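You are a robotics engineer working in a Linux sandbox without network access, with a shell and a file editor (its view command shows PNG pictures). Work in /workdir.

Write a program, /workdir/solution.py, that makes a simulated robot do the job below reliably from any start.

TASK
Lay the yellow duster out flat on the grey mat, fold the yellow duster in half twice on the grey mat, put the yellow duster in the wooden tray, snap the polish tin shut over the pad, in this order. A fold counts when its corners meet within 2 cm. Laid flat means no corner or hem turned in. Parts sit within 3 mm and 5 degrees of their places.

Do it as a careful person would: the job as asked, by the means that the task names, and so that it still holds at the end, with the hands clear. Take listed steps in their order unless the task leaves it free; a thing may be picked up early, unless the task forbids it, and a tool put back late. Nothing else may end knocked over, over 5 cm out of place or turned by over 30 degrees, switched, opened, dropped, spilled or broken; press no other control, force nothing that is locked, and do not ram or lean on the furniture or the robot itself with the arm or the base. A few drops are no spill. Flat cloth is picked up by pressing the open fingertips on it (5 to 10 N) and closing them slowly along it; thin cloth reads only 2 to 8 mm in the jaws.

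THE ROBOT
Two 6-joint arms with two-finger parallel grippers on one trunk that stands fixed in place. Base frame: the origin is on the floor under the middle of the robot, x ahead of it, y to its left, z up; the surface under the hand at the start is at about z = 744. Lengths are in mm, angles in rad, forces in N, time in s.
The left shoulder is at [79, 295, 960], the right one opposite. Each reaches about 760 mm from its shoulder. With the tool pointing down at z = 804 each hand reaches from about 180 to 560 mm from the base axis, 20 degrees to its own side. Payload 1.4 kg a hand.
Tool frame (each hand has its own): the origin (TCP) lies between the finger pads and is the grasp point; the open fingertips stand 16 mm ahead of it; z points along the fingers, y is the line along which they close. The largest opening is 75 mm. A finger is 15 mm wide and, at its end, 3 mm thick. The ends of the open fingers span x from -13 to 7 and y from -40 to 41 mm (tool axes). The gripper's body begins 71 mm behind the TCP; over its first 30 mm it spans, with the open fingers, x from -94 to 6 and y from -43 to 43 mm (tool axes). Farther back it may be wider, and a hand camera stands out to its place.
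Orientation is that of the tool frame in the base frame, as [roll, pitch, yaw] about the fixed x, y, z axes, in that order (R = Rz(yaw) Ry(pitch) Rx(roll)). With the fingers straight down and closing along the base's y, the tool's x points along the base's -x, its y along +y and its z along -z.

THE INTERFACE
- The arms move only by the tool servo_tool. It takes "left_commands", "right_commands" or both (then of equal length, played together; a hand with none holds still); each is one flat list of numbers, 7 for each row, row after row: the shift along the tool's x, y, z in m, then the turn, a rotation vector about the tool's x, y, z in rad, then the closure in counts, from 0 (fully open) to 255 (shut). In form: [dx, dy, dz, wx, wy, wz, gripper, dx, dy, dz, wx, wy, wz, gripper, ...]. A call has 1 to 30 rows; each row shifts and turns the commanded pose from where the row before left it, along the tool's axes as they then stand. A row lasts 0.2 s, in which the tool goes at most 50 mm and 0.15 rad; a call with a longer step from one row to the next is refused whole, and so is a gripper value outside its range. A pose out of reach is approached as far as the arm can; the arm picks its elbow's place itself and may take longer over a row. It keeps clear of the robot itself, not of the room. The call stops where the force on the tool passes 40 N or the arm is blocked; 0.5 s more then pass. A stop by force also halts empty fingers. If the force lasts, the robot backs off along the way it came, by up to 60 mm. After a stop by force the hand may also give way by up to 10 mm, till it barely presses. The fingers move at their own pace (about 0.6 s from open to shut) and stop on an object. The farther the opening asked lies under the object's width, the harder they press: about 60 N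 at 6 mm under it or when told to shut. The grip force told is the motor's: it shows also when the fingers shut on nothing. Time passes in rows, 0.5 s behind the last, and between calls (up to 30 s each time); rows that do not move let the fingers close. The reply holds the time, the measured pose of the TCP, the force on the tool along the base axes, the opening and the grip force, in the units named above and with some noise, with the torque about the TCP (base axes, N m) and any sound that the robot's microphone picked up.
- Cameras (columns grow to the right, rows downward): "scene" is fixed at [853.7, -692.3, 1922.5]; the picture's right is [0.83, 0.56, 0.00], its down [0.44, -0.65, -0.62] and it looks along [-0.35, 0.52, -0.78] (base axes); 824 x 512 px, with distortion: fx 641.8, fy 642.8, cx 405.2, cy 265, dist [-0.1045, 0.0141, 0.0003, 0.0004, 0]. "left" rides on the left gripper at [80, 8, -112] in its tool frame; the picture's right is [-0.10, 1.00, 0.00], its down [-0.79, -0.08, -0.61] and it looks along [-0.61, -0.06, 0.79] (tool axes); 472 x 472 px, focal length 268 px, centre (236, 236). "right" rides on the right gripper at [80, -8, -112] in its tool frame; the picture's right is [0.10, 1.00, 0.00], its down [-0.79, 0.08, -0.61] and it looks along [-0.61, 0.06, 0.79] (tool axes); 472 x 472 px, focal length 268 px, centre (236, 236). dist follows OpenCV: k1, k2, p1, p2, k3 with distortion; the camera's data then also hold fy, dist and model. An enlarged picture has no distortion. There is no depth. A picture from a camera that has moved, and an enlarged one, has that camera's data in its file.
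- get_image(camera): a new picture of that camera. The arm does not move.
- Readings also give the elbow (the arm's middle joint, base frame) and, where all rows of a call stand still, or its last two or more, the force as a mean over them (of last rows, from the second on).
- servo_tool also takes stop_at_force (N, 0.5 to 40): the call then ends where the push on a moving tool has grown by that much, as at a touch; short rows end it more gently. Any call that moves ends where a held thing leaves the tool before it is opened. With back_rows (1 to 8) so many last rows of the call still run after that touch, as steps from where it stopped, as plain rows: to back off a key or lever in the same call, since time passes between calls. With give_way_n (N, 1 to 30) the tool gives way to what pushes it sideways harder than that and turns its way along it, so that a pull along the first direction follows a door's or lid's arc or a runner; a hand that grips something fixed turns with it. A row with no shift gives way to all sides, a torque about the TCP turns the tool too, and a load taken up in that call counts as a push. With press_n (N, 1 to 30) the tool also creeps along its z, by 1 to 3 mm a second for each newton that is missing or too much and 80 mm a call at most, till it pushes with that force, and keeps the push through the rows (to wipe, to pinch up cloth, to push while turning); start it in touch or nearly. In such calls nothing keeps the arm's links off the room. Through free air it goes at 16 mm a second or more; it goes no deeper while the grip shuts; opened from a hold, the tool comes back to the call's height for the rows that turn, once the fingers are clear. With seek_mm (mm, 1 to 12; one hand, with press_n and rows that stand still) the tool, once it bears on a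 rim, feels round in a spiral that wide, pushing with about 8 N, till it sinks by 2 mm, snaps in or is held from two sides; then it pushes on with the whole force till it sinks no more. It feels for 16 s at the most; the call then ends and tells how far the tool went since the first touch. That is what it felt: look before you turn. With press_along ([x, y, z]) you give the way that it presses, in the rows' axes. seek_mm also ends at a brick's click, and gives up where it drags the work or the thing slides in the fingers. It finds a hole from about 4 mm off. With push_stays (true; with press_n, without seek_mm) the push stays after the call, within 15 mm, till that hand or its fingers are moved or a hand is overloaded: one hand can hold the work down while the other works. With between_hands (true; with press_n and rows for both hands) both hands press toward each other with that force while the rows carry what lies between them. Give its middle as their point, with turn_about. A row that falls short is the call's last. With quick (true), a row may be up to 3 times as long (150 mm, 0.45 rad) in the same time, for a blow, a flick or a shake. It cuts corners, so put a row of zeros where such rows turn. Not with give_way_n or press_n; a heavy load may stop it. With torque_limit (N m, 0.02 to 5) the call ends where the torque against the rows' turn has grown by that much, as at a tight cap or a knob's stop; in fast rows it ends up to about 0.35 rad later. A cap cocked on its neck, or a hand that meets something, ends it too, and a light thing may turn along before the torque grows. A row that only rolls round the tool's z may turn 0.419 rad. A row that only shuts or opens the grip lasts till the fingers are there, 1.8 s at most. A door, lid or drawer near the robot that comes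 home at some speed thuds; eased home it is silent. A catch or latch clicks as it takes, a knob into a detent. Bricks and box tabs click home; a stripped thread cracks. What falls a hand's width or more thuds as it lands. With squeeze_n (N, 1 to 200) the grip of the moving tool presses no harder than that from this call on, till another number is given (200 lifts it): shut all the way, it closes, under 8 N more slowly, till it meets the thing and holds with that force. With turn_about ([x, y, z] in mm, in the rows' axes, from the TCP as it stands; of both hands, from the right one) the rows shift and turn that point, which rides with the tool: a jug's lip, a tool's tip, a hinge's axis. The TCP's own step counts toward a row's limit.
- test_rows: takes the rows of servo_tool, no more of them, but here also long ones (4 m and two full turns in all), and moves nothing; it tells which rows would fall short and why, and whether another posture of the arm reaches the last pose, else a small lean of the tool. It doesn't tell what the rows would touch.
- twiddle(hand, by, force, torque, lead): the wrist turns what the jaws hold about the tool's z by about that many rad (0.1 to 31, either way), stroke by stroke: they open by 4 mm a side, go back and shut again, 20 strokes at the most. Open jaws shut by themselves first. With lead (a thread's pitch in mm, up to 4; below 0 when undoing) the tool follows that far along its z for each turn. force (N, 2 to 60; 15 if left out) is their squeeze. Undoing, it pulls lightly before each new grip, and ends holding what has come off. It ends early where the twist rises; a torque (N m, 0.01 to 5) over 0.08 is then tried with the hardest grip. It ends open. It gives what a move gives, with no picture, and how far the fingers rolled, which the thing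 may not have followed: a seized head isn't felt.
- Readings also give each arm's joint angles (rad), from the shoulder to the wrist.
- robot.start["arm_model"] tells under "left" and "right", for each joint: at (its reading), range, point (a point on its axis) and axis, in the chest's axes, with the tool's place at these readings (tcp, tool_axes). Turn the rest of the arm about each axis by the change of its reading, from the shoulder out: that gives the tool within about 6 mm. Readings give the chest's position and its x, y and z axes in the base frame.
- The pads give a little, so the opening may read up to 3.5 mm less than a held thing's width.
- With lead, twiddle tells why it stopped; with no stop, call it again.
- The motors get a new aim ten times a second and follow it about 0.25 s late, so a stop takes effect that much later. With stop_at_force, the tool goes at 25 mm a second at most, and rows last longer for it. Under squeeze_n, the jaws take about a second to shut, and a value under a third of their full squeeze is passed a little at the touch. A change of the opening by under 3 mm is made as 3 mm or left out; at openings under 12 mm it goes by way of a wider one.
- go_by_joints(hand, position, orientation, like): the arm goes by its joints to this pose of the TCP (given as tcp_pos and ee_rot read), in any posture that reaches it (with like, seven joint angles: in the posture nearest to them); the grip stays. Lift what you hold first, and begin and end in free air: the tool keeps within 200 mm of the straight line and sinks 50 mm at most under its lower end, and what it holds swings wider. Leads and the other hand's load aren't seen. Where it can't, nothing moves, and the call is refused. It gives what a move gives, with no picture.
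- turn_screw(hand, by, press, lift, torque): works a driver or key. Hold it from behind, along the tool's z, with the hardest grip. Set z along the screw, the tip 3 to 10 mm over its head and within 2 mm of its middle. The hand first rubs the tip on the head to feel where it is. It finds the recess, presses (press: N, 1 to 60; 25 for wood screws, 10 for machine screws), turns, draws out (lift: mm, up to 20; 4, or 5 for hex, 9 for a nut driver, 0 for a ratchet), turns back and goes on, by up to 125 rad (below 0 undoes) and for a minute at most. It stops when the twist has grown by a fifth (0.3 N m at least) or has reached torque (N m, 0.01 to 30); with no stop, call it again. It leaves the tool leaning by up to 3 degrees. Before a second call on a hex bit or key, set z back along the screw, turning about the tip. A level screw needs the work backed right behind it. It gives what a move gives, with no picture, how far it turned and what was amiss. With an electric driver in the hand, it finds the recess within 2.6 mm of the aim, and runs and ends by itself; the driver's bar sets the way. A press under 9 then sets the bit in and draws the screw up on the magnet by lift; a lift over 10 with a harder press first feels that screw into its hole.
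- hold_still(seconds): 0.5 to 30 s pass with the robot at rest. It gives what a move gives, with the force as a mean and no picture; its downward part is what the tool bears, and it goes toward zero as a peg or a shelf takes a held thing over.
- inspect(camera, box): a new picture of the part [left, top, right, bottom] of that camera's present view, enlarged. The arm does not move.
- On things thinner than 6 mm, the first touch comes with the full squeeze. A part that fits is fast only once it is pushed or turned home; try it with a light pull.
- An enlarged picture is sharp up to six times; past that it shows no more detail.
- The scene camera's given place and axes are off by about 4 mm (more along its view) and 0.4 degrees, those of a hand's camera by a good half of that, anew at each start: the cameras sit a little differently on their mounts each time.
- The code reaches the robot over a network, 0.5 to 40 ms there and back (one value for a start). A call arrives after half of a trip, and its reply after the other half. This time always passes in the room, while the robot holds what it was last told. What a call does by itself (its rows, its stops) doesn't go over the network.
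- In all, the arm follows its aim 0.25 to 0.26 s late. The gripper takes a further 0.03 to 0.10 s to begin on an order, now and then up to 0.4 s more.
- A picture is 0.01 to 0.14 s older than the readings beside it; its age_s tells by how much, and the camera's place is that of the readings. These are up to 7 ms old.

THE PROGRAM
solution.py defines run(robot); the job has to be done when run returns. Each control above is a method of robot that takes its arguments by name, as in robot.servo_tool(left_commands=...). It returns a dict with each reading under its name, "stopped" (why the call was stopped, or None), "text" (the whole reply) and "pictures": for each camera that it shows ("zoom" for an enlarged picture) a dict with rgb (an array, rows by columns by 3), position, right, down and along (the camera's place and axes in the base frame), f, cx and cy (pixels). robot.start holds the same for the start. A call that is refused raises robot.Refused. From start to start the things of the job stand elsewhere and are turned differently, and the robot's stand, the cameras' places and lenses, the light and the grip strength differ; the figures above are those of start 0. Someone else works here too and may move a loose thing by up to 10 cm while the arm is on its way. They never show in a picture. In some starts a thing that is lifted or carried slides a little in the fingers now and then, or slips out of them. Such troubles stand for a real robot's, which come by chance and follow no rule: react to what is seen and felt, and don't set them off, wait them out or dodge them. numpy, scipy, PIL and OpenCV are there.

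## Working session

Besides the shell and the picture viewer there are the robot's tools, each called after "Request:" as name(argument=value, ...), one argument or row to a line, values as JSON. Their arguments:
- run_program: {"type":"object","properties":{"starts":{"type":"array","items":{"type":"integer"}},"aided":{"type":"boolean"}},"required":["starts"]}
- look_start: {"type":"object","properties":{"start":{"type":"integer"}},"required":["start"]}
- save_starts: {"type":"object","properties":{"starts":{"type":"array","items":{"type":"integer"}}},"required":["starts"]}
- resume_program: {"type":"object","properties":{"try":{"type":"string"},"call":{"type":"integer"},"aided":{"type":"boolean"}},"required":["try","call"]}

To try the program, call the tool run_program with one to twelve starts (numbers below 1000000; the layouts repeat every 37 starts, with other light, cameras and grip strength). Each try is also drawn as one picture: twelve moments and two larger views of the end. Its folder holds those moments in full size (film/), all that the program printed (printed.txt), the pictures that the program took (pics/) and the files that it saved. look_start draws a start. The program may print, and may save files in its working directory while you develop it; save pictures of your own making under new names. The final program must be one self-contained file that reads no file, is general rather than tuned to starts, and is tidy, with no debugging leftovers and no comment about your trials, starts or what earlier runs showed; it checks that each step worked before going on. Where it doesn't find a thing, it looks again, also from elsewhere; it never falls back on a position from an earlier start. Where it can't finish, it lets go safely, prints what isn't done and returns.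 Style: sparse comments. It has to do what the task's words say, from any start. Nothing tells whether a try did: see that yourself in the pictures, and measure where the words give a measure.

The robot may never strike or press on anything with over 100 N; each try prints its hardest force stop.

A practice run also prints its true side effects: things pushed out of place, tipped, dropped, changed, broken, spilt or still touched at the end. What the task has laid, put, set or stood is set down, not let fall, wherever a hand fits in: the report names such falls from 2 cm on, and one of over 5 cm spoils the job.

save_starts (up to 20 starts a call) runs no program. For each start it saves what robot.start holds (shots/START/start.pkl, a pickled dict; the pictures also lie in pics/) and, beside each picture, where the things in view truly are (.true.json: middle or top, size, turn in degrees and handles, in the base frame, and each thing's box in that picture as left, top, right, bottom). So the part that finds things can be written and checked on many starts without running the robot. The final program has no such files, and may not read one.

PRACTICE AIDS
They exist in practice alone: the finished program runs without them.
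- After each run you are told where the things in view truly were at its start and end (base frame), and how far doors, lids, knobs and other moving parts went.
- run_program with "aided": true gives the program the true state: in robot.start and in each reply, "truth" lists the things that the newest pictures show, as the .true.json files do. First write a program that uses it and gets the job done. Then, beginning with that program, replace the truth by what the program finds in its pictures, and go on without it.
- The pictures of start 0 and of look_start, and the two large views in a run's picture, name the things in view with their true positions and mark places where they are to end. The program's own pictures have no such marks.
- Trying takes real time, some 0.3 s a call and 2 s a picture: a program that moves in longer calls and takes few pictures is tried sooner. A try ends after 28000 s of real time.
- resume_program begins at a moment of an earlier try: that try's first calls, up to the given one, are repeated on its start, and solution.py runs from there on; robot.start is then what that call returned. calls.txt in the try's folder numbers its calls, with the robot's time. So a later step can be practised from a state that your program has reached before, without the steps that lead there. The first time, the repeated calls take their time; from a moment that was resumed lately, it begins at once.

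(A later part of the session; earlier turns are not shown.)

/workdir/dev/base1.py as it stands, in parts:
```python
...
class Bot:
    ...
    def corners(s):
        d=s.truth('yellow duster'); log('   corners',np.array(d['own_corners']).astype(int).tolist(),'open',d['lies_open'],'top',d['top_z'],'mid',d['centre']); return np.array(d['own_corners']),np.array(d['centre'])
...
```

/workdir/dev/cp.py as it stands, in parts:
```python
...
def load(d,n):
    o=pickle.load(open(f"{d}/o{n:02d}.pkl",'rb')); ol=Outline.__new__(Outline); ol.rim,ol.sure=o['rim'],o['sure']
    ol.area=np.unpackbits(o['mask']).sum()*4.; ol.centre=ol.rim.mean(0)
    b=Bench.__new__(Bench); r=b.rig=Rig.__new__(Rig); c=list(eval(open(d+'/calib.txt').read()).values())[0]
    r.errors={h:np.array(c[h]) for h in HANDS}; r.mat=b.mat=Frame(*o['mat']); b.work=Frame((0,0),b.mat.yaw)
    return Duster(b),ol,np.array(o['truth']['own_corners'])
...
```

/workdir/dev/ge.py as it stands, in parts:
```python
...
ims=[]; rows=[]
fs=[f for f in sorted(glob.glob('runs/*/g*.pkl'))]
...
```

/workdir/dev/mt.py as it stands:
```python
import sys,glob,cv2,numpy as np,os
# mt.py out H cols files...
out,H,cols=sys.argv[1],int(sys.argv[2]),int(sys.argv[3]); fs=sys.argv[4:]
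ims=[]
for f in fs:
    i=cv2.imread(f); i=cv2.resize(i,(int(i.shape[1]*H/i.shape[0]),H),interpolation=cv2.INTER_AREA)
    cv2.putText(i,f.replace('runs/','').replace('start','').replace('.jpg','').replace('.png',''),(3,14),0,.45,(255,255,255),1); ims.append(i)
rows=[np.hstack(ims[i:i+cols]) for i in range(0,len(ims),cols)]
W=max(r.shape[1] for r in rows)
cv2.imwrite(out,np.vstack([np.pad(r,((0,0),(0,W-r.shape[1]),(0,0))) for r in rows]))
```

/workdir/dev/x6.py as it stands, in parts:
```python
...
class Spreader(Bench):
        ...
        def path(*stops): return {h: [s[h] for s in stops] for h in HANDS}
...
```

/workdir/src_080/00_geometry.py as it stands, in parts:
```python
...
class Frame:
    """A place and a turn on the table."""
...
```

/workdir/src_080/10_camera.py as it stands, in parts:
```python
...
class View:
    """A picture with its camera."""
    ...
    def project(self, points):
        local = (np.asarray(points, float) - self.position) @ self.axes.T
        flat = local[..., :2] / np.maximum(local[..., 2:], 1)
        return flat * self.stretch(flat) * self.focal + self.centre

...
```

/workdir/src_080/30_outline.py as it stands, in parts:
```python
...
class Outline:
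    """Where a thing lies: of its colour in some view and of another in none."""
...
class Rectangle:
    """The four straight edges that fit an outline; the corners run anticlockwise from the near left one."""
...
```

View /workdir/view/sv203.png

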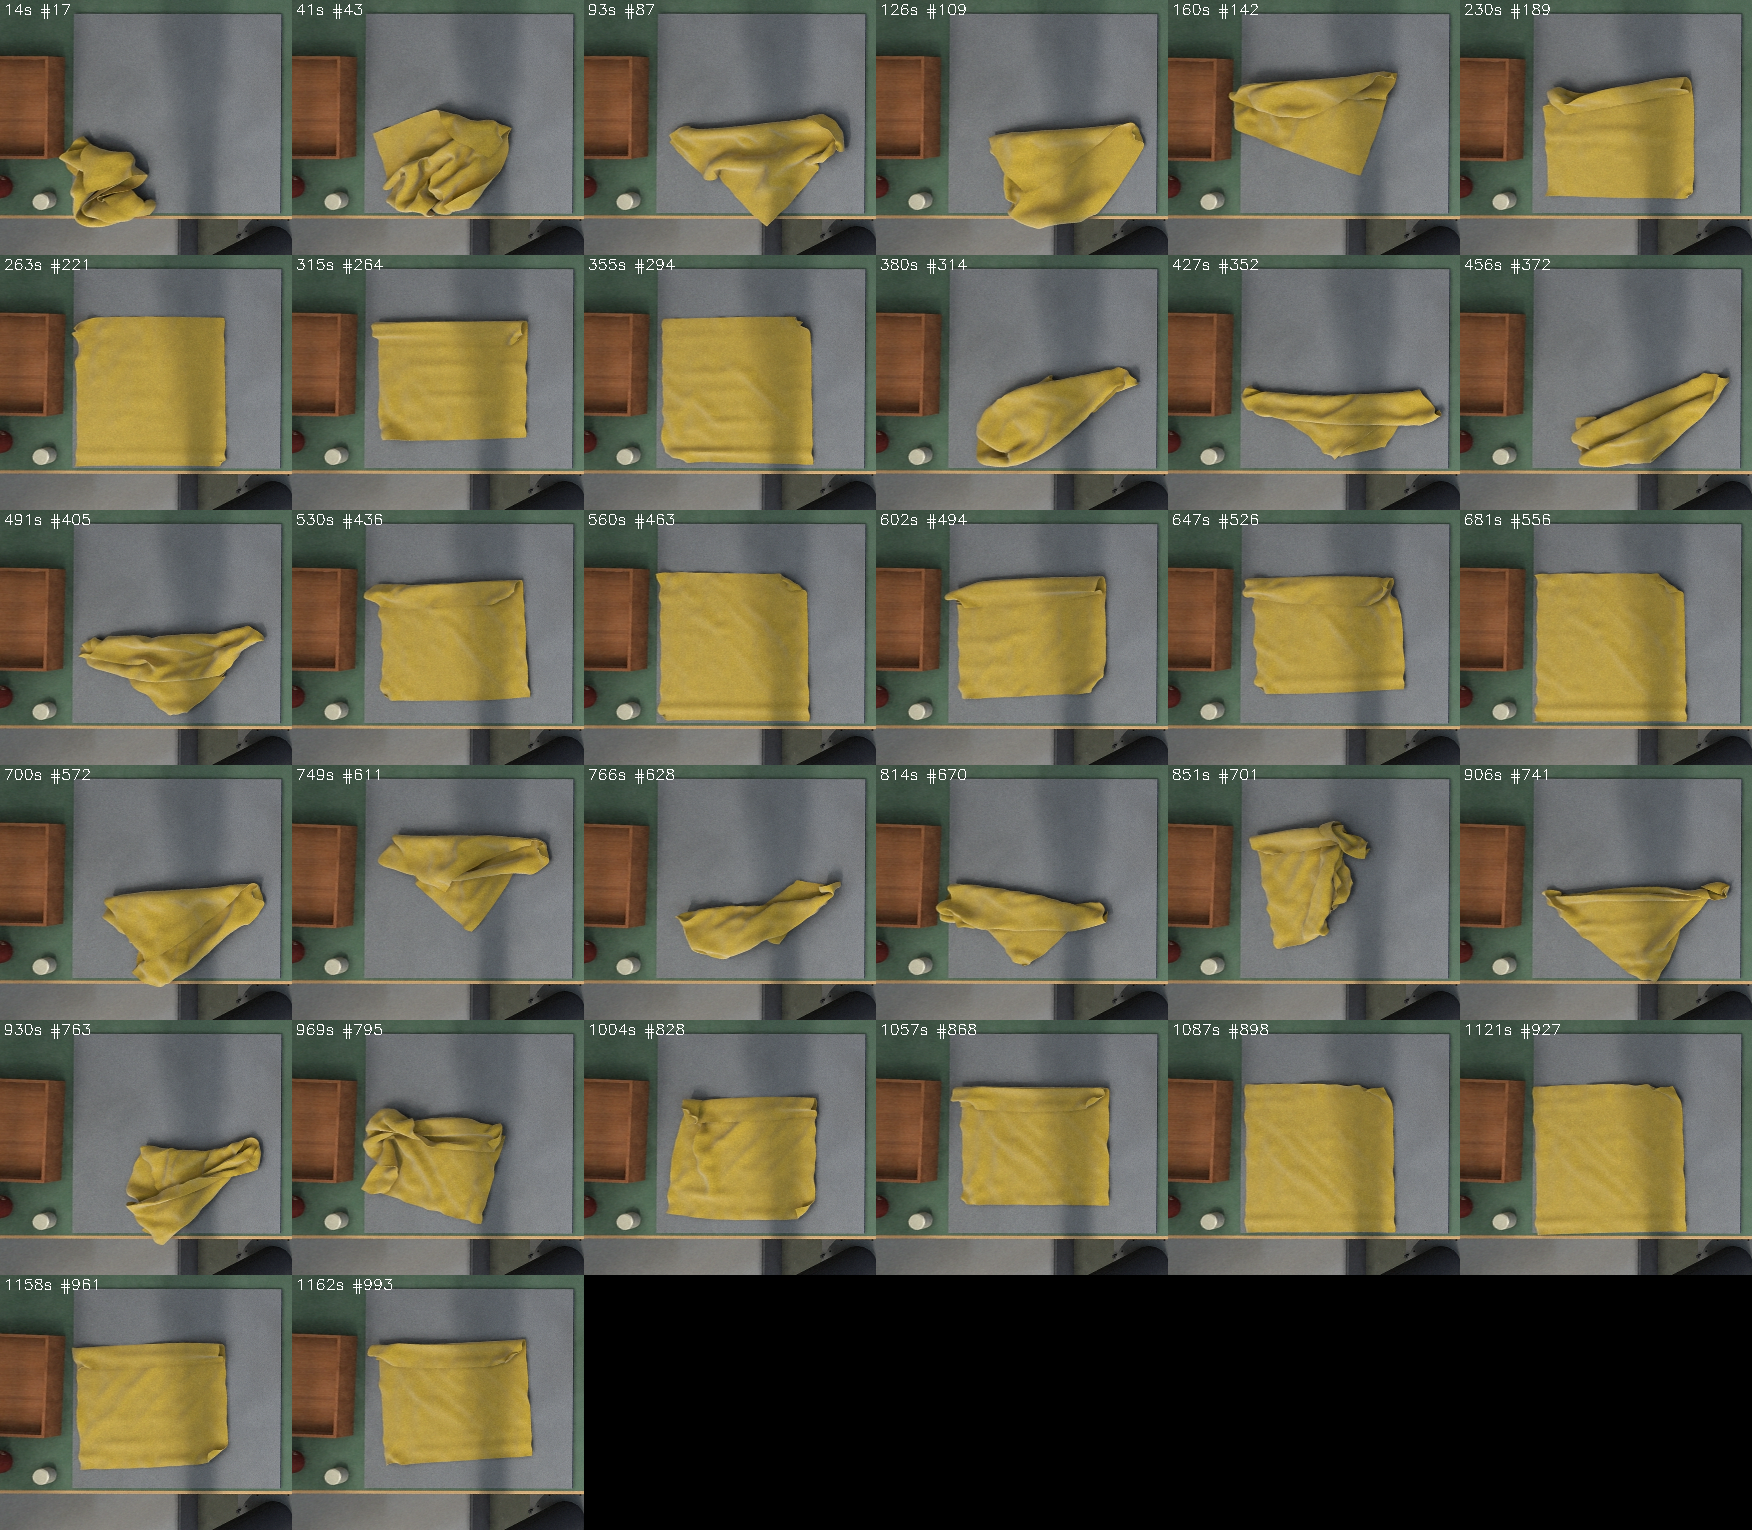

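View /workdir/view/sv201.png

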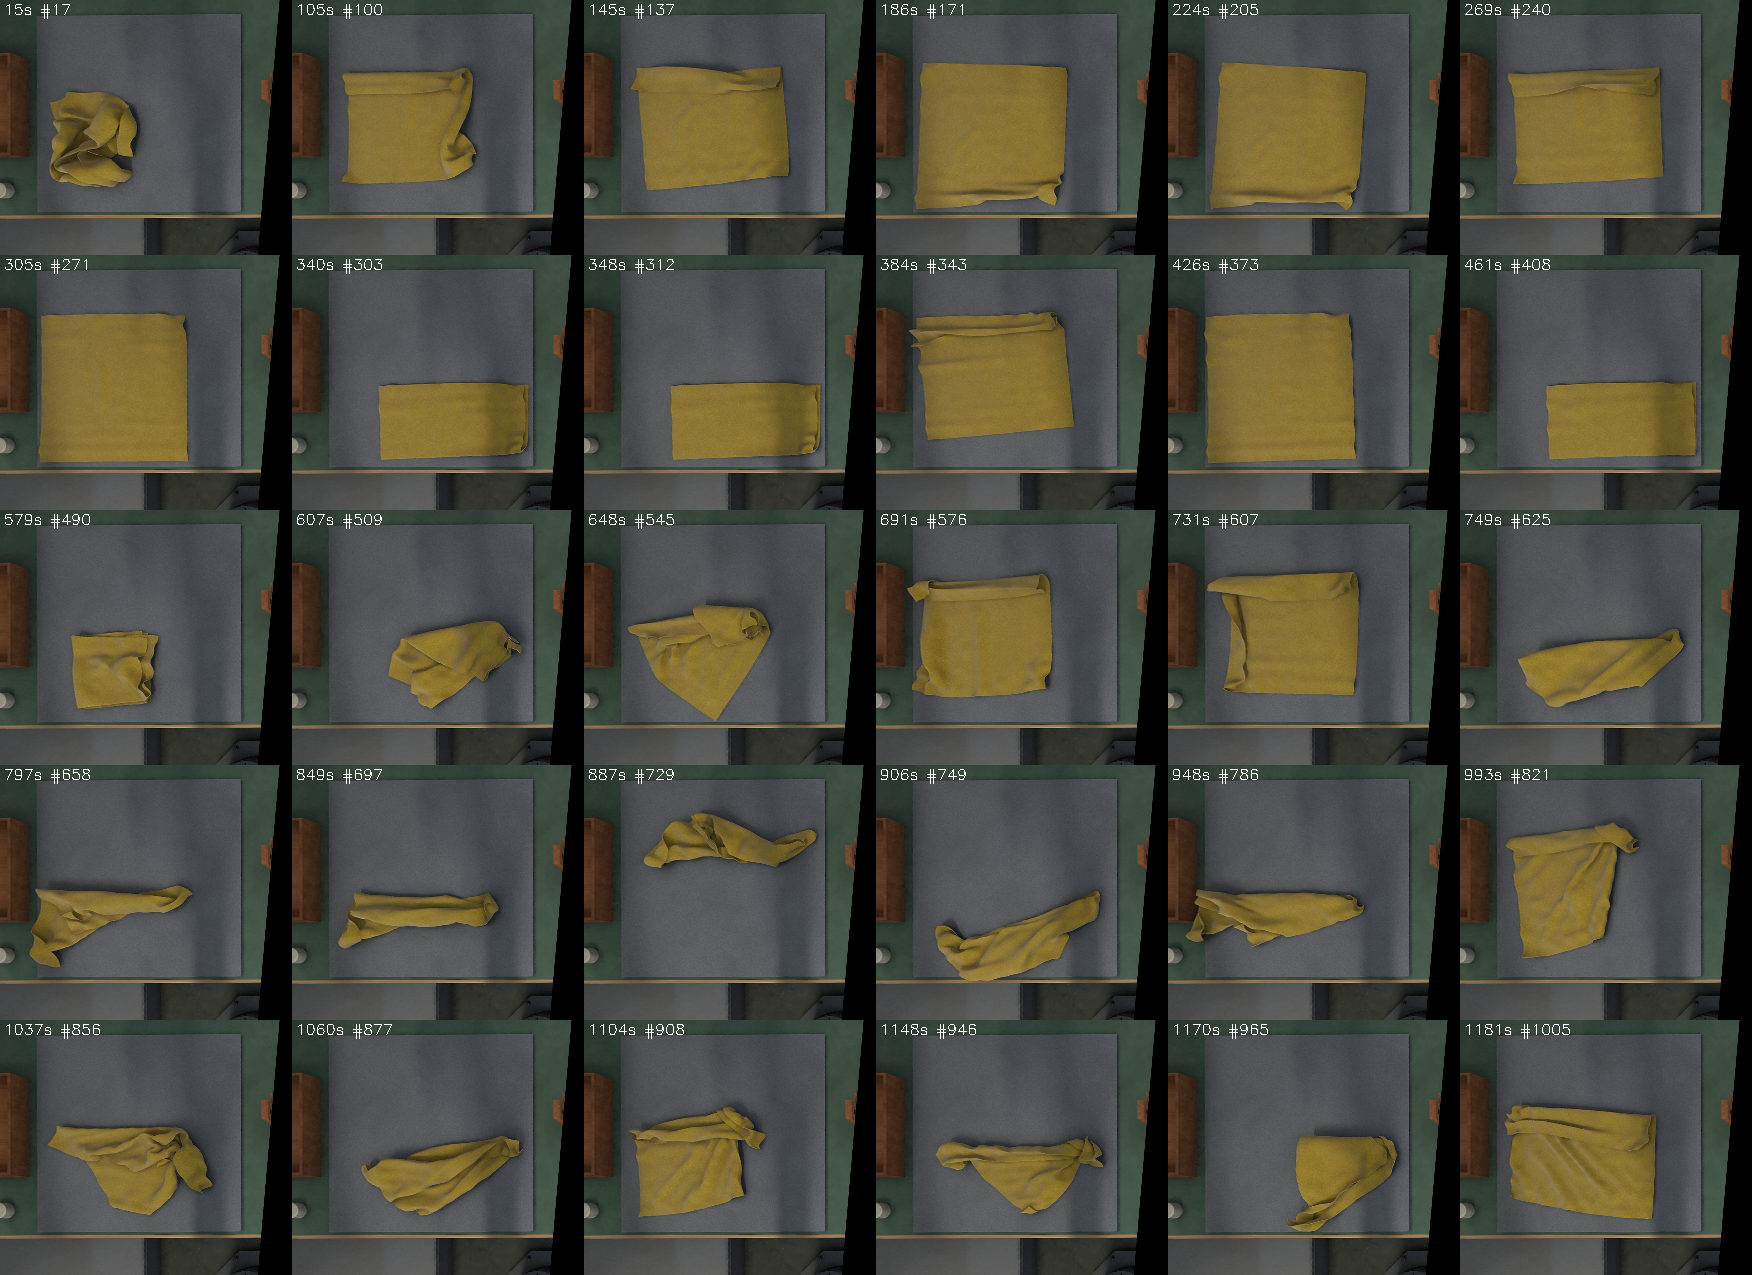

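View /workdir/view/sv208.png

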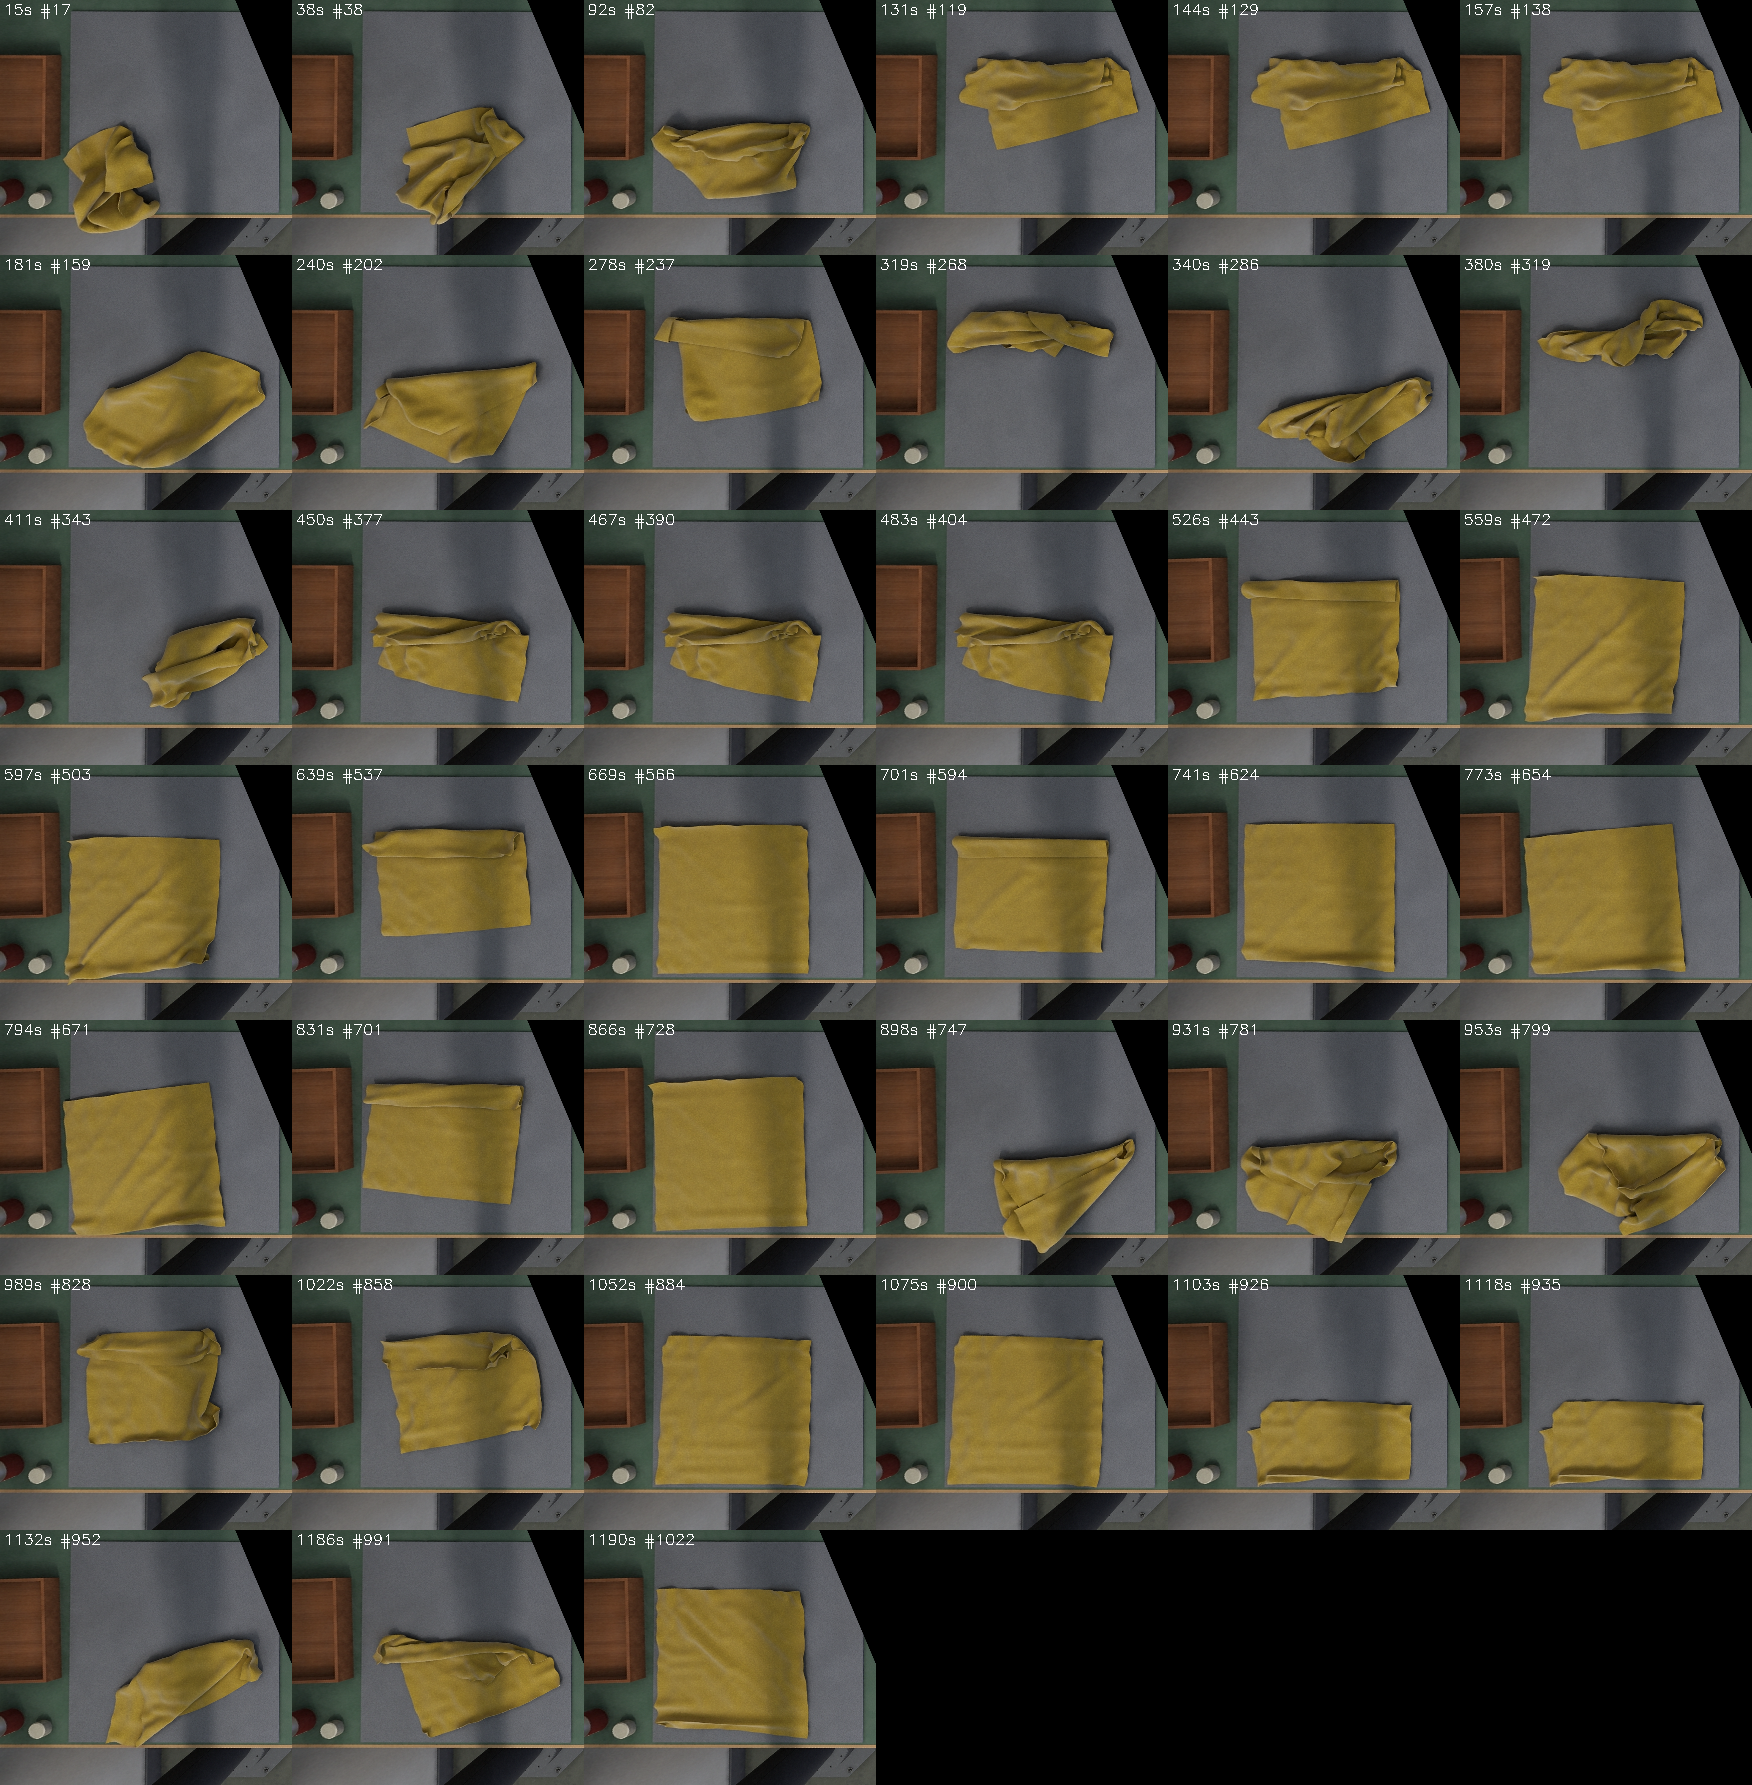

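```bash
cd /workdir && cat > dev/pk.py <<'EOF'
import sys,glob,json,cv2,numpy as np,os
# zooms taken by a hand camera in the last part of the run
run=sys.argv[1]; rows=[]
for st in sys.argv[2:]:
    d=f'runs/{run}_start{st}'; fs=[]
    for f in sorted(glob.glob(d+'/pics/*zoom*.json'),key=lambda f:int(os.path.basename(f).split('_')[0])):
        j=json.load(open(f))
        if j['position'][2]<1000: fs.append(f[:-4]+'png')
    print(st,[os.path.basename(f) for f in fs[-2:]])
    rows.append(fs[-2:])
os.system('python3 dev/mt.py view/pk.png 380 4 '+' '.join(f for r in rows for f in r))
EOF
python3 dev/pk.py 080 200 204 211 202 205 206 207 209 210
```

```text
200 ['245_zoom.png', '289_zoom.png']
204 ['846_zoom.png', '919_zoom.png']
211 ['280_zoom.png', '326_zoom.png']
202 ['349_zoom.png', '391_zoom.png']
205 ['218_zoom.png', '262_zoom.png']
206 ['702_zoom.png', '742_zoom.png']
207 ['738_zoom.png', '781_zoom.png']
209 ['432_zoom.png', '476_zoom.png']
210 ['299_zoom.png', '344_zoom.png']
```

View /workdir/view/pk.png

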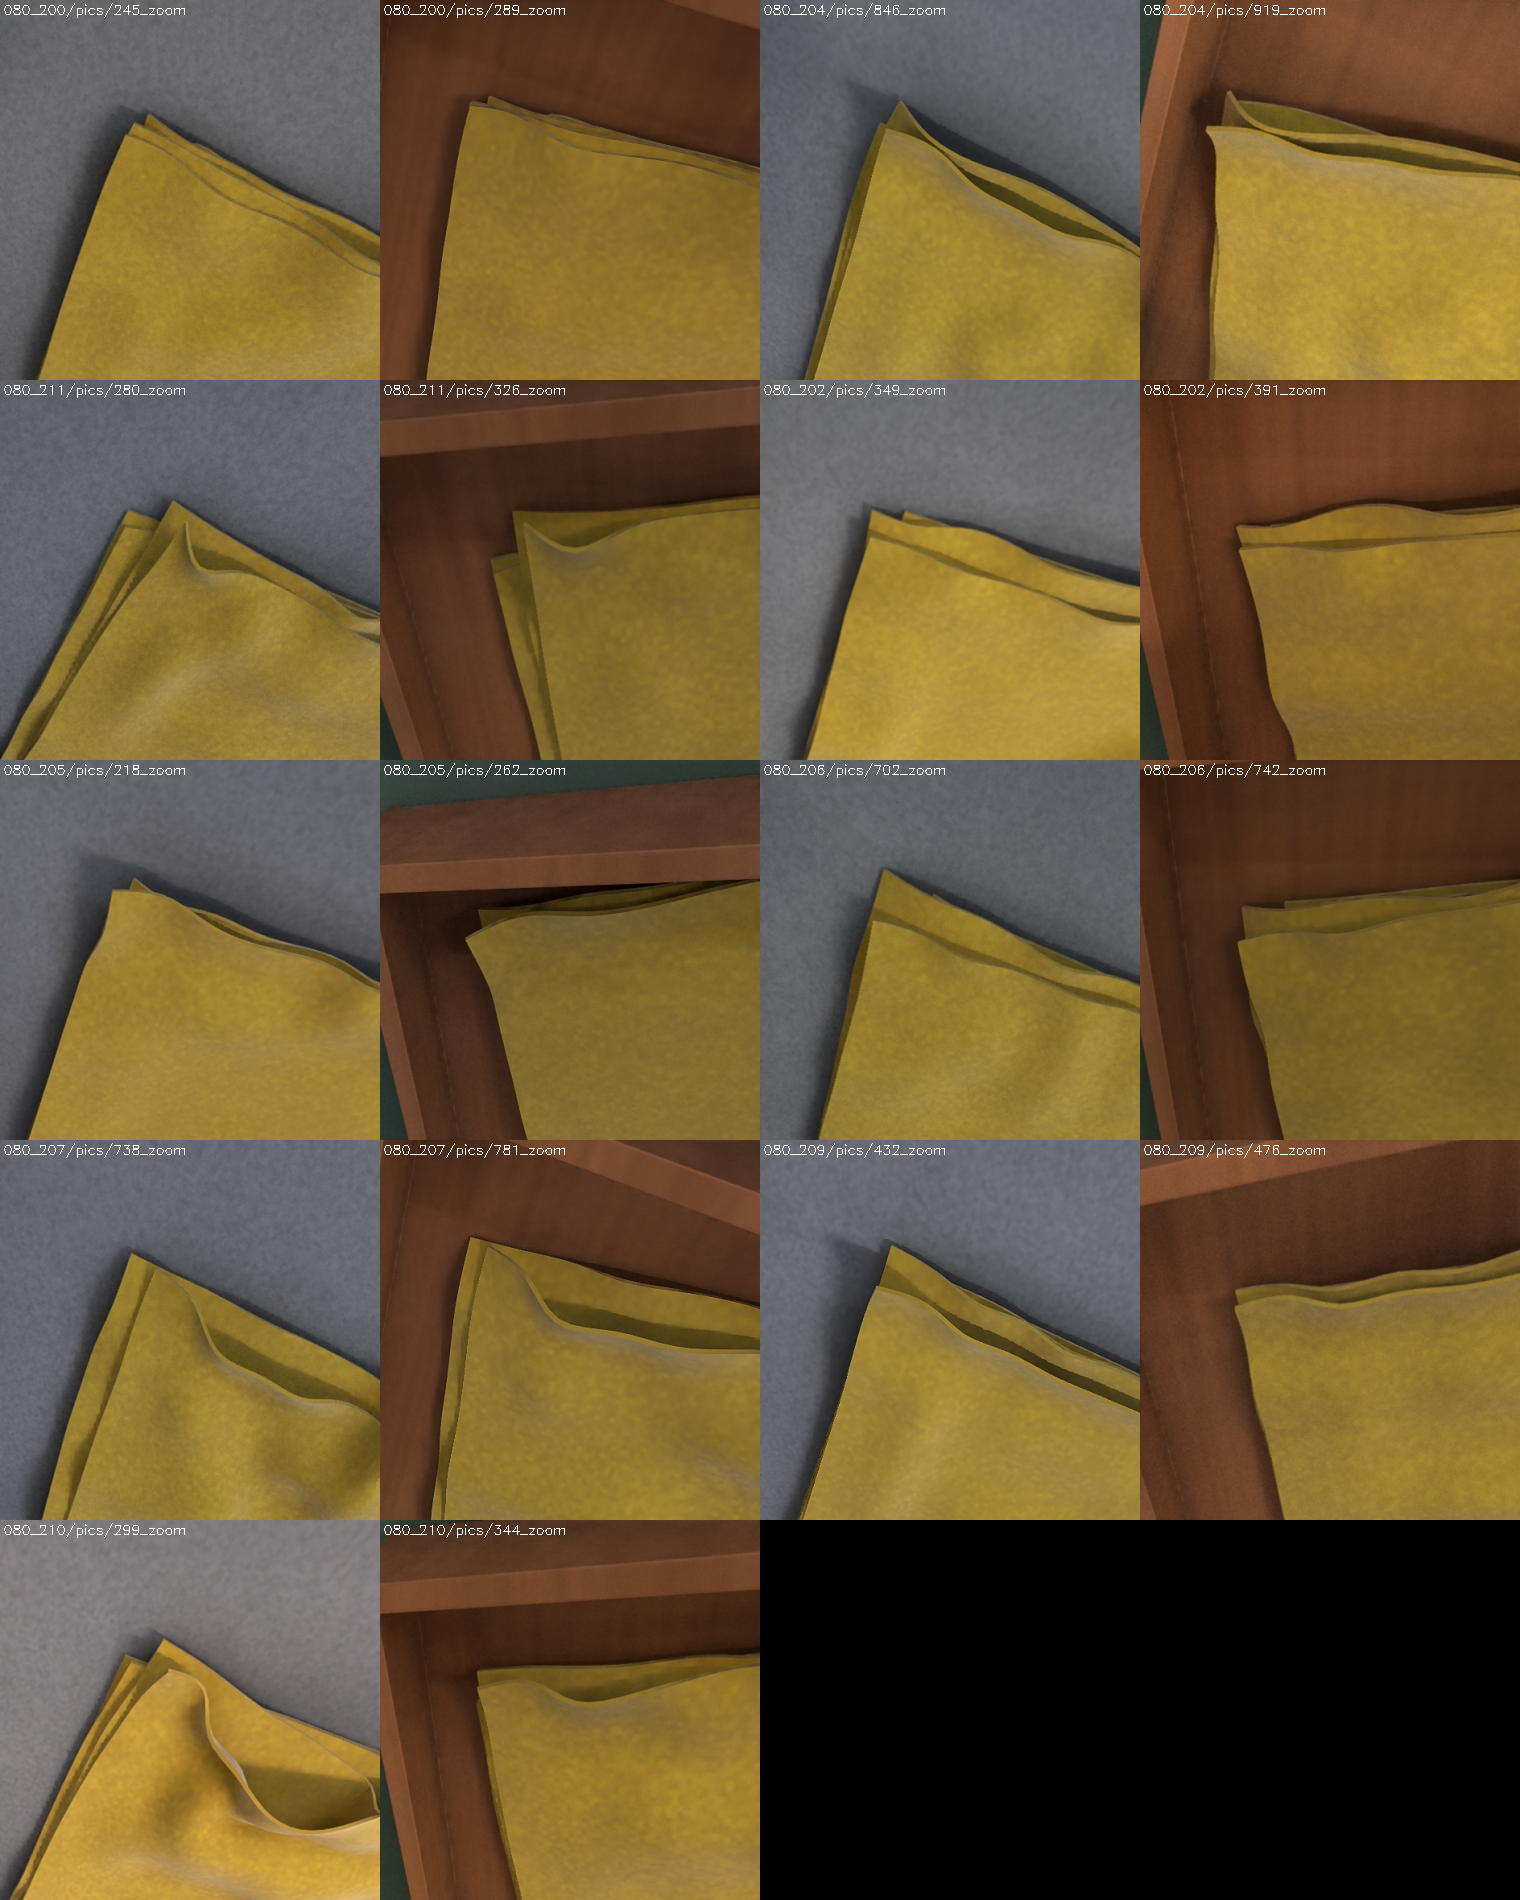

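```bash
cd /workdir && cat > dev/sp.py <<'EOF'
import sys,glob,json,cv2,numpy as np,os
sys.path.insert(0,'/workdir'); import solution as S
run=sys.argv[1]; rows=[]
def load(f):
    j=json.load(open(f)); j['rgb']=cv2.imread(f[:-4]+'png')[...,::-1].copy(); return S.View(j)
for st in sys.argv[2:]:
    d=f'runs/{run}_start{st}'; got=[]
    for f in sorted(glob.glob(d+'/pics/*zoom*.json'),key=lambda f:int(os.path.basename(f).split('_')[0])):
        n=int(os.path.basename(f).split('_')[0])
        l,r=f'{d}/pics/{n+1:03d}_left.json',f'{d}/pics/{n+2:03d}_right.json'
        if not(os.path.exists(l) and os.path.exists(r)): continue
        if json.load(open(l))['position'][2]<1030 or json.load(open(r))['position'][2]<1030: continue
        got.append((n,f,l,r))
    row=[]
    for n,f,l,r in got[-2:]:
        v=load(f); o=S.Outline(S.Frame((500,-150),0),[v]); rc=S.Rectangle(o,S.Frame((0,0),0))
        print(st,n,rc.lengths.round(),round(float(rc.dent),1))
        for ci in ((2,3) if len(row)<2 else (2,3)):
            for vv in ([v] if n==got[-2][0] else [v,load(r if ci==2 else l)]):
                c=rc.corners[ci]; xs=c[0]+np.arange(45,-75,-.5); ys=c[1]+np.arange(60,-60,-.5)+(15 if ci==2 else -15)
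                P=np.dstack([*np.meshgrid(xs,ys,indexing='ij'),np.full((len(xs),len(ys)),747.)])
                im=cv2.remap(vv.rgb,vv.project(P).astype(np.float32),None,cv2.INTER_CUBIC)[...,::-1].copy()
                im=np.clip(im*(170/np.percentile(im[...,2],90)),0,255).astype(np.uint8)
                cv2.putText(im,f'{st} #{n} c{ci}',(3,14),0,.5,(255,255,255),1); row.append(im)
    rows.append(np.hstack(row))
cv2.imwrite('view/sp.png',np.vstack(rows))
EOF
python3 dev/sp.py 080 200 204 211 202 206 209
```

```text
200 141 [357. 351. 347. 357.] 10.2
200 178 [358. 179. 359. 177.] 6.1
204 745 [355. 355. 347. 349.] 30.3
204 784 [351. 175. 362. 176.] 6.8
211 185 [359. 354. 361. 358.] 10.2
211 217 [365. 179. 359. 178.] 4.4
202 235 [355. 352. 344. 353.] 4.2
202 287 [355. 177. 357. 174.] 8.0
206 590 [356. 358. 354. 352.] 7.0
206 625 [359. 176. 356. 176.] 4.7
209 340 [359. 357. 354. 358.] 11.4
209 373 [357. 177. 360. 179.] 5.4
```

View /workdir/view/sp.png

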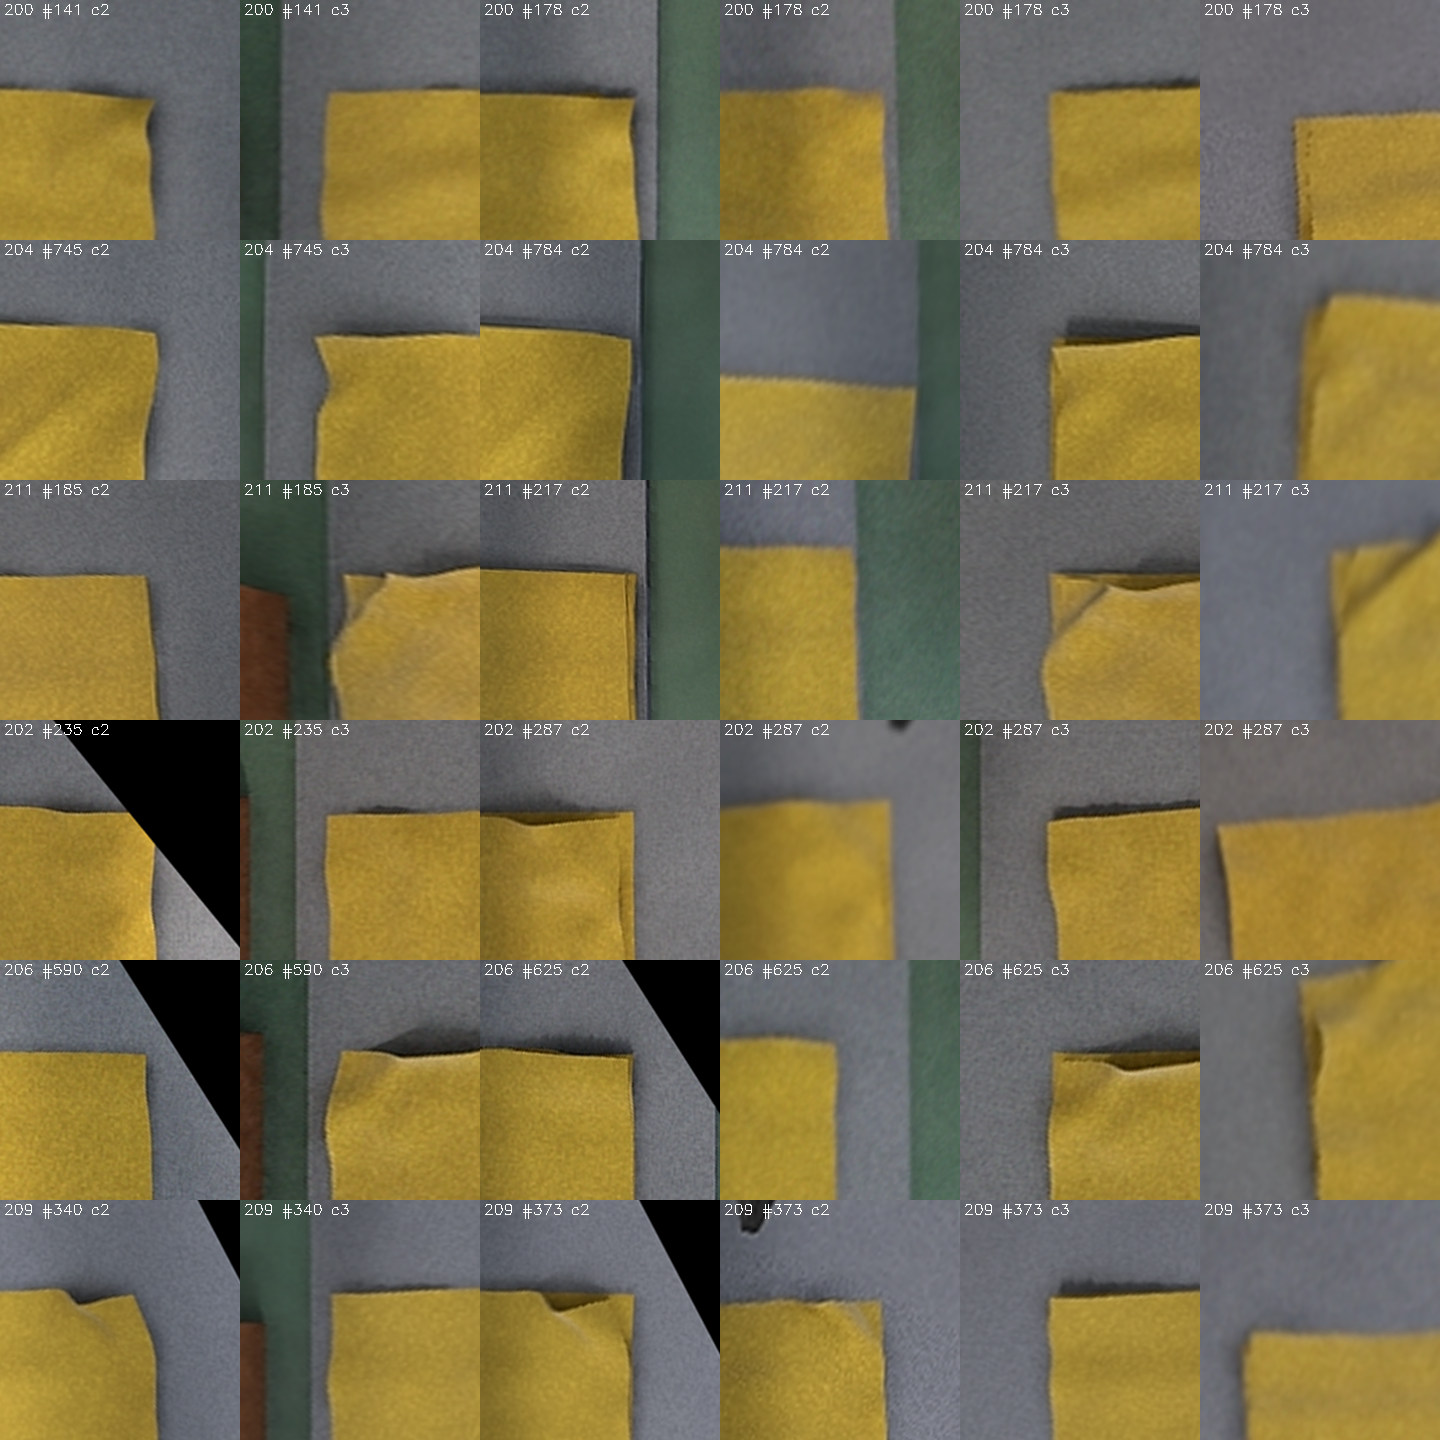

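```bash
cd /workdir && cat > dev/sp2.py <<'EOF'
import sys,glob,json,cv2,numpy as np,os
sys.path.insert(0,'/workdir'); import solution as S
run=sys.argv[1]; rows=[]
def load(f):
    j=json.load(open(f)); j['rgb']=cv2.imread(f[:-4]+'png')[...,::-1].copy(); return S.View(j)
for st in sys.argv[2:]:
    d=f'runs/{run}_start{st}'; got=[]
    for f in sorted(glob.glob(d+'/pics/*zoom*.json'),key=lambda f:int(os.path.basename(f).split('_')[0])):
        n=int(os.path.basename(f).split('_')[0])
        l,r=f'{d}/pics/{n+1:03d}_left.json',f'{d}/pics/{n+2:03d}_right.json'
        if not(os.path.exists(l) and os.path.exists(r)): continue
        if json.load(open(l))['position'][2]<1030 or json.load(open(r))['position'][2]<1030: continue
        got.append((n,f,l,r))
    row=[]
    n,f,l,r=got[-2]
    v=load(f); o=S.Outline(S.Frame((500,-150),0),[v]); rc=S.Rectangle(o,S.Frame((0,0),0))
    for ci in (0,1):
        for vv in [v,load(r if ci==1 else l)]:
            c=rc.corners[ci]; xs=c[0]+np.arange(65,-35,-.5); ys=c[1]+np.arange(50,-50,-.5)+(15 if ci==1 else -15)
            P=np.dstack([*np.meshgrid(xs,ys,indexing='ij'),np.full((len(xs),len(ys)),747.)])
            im=cv2.remap(vv.rgb,vv.project(P).astype(np.float32),None,cv2.INTER_CUBIC)[...,::-1].copy()
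            im=np.clip(im*(170/np.percentile(im[...,2],90)),0,255).astype(np.uint8)
            cv2.putText(im,f'{st} #{n} c{ci}',(3,14),0,.5,(255,255,255),1); row.append(im)
    rows.append(np.hstack(row))
if len(rows)%2: rows.append(rows[0]*0)
cv2.imwrite('view/sp.png',np.vstack([np.hstack(rows[i:i+2]) for i in range(0,len(rows),2)]))
EOF
python3 dev/sp2.py 080 200 204 211 202 206 209 205 207 210; ls runs/080_start200/pics | awk -F_ '$1>=141 && $1<=246' | grep png | tr '\n' ' '
```

```text
141_zoom.png 142_left.png 143_right.png 144_zoom.png 145_zoom.png 147_zoom.png 148_left.png 149_right.png 150_left.png 159_right.png 168_zoom.png 169_left.png 170_right.png 178_zoom.png 179_left.png 180_right.png 183_zoom.png 184_left.png 185_zoom.png 186_left.png 201_zoom.png 202_right.png 203_zoom.png 204_right.png 216_right.png 218_zoom.png 220_right.png 228_left.png 244_right.png 245_zoom.png 
```

View /workdir/view/sp.png

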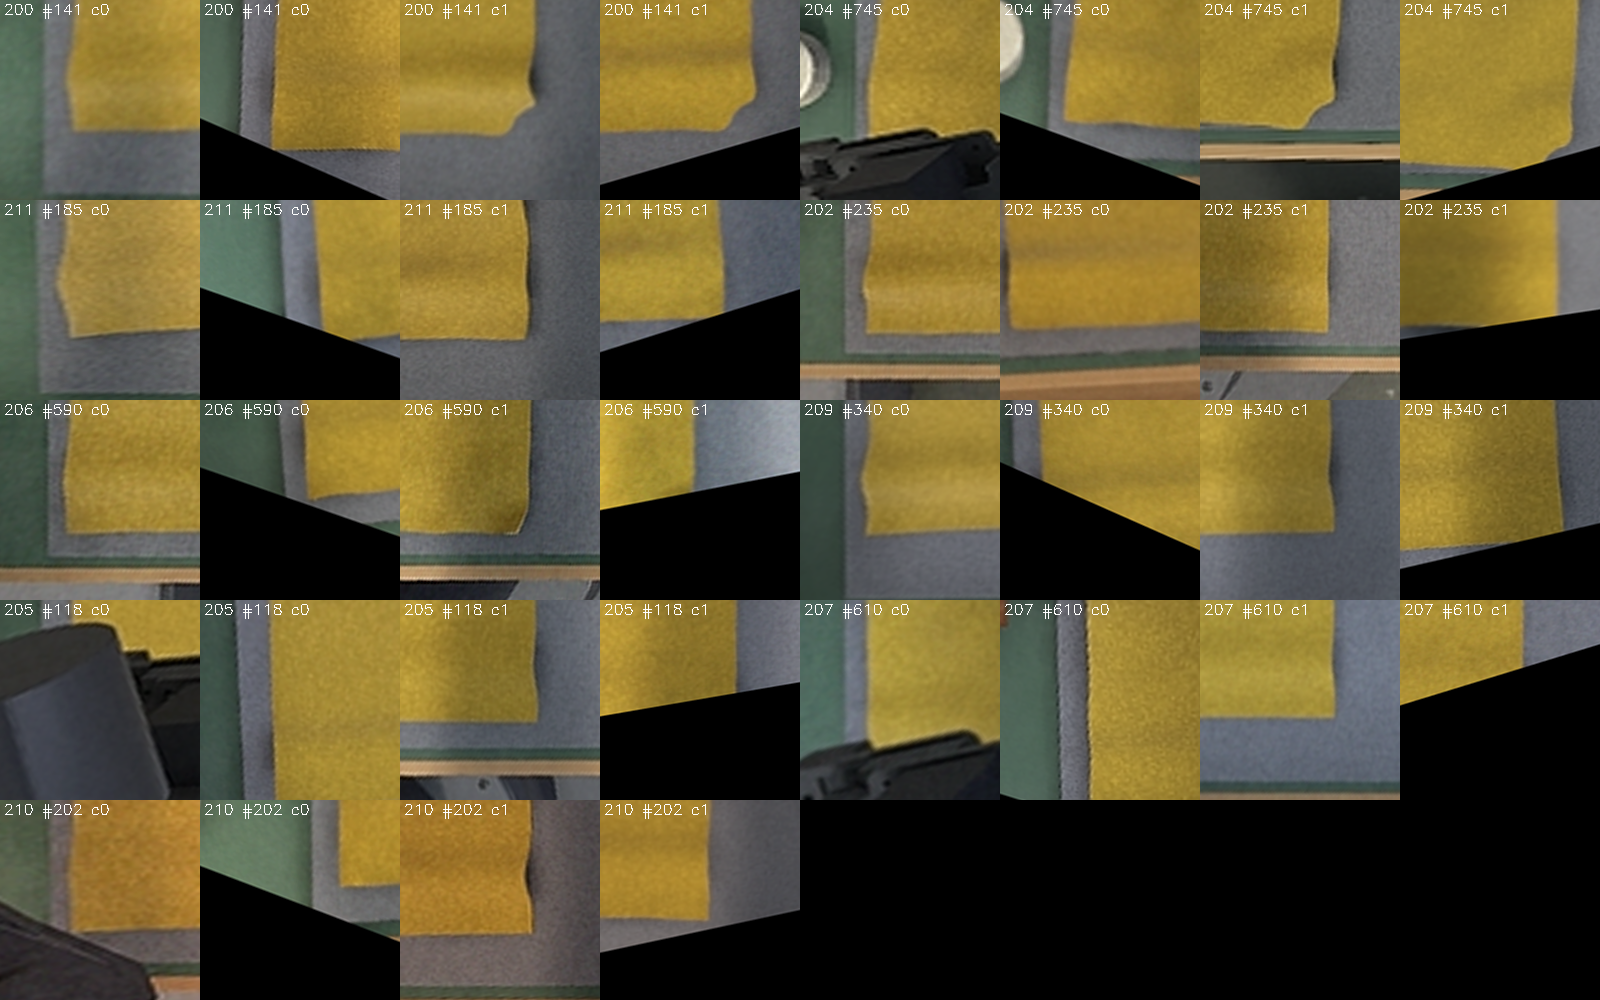

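```bash
cd /workdir && cat > dev/hs.py <<'EOF'
import sys,glob,json,cv2,numpy as np,os
sys.path.insert(0,'/workdir'); import solution as S
# hs.py RUN START n0 n1 : top views of all scene zooms
run,st,n0,n1=sys.argv[1],sys.argv[2],int(sys.argv[3]),int(sys.argv[4]); d=f'runs/{run}_start{st}'; ims=[]
for f in sorted(glob.glob(d+'/pics/*zoom*.json'),key=lambda f:int(os.path.basename(f).split('_')[0])):
    n=int(os.path.basename(f).split('_')[0])
    l,r=f'{d}/pics/{n+1:03d}_left.json',f'{d}/pics/{n+2:03d}_right.json'
    if not n0<=n<=n1 or not(os.path.exists(l) and os.path.exists(r)): continue
    if json.load(open(l))['position'][2]<1030 or json.load(open(r))['position'][2]<1030: continue
    j=json.load(open(f)); j['rgb']=cv2.imread(f[:-4]+'png'); v=S.View(j)
    xs=np.arange(740,260,-1.1); ys=np.arange(200,-280,-1.1)
    P=np.dstack([*np.meshgrid(xs,ys,indexing='ij'),np.full((len(xs),len(ys)),746.)])
    im=cv2.remap(j['rgb'],v.project(P).astype(np.float32),None,cv2.INTER_LINEAR)
    cv2.putText(im,f'{st} #{n}',(3,14),0,.5,(255,255,255),1); ims.append(im)
cv2.imwrite(f'view/hs{st}.png',np.hstack(ims[-4:]))
EOF
python3 dev/hs.py 080 200 0 141; python3 dev/hs.py 080 204 600 745; python3 -c "
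import cv2,numpy as np
a,b=cv2.imread('view/hs200.png'),cv2.imread('view/hs204.png'); W=max(a.shape[1],b.shape[1])
cv2.imwrite('view/hs.png',np.vstack([np.pad(r,((0,0),(0,W-r.shape[1]),(0,0))) for r in (a,b)]))"
```

```text
(no output)
```

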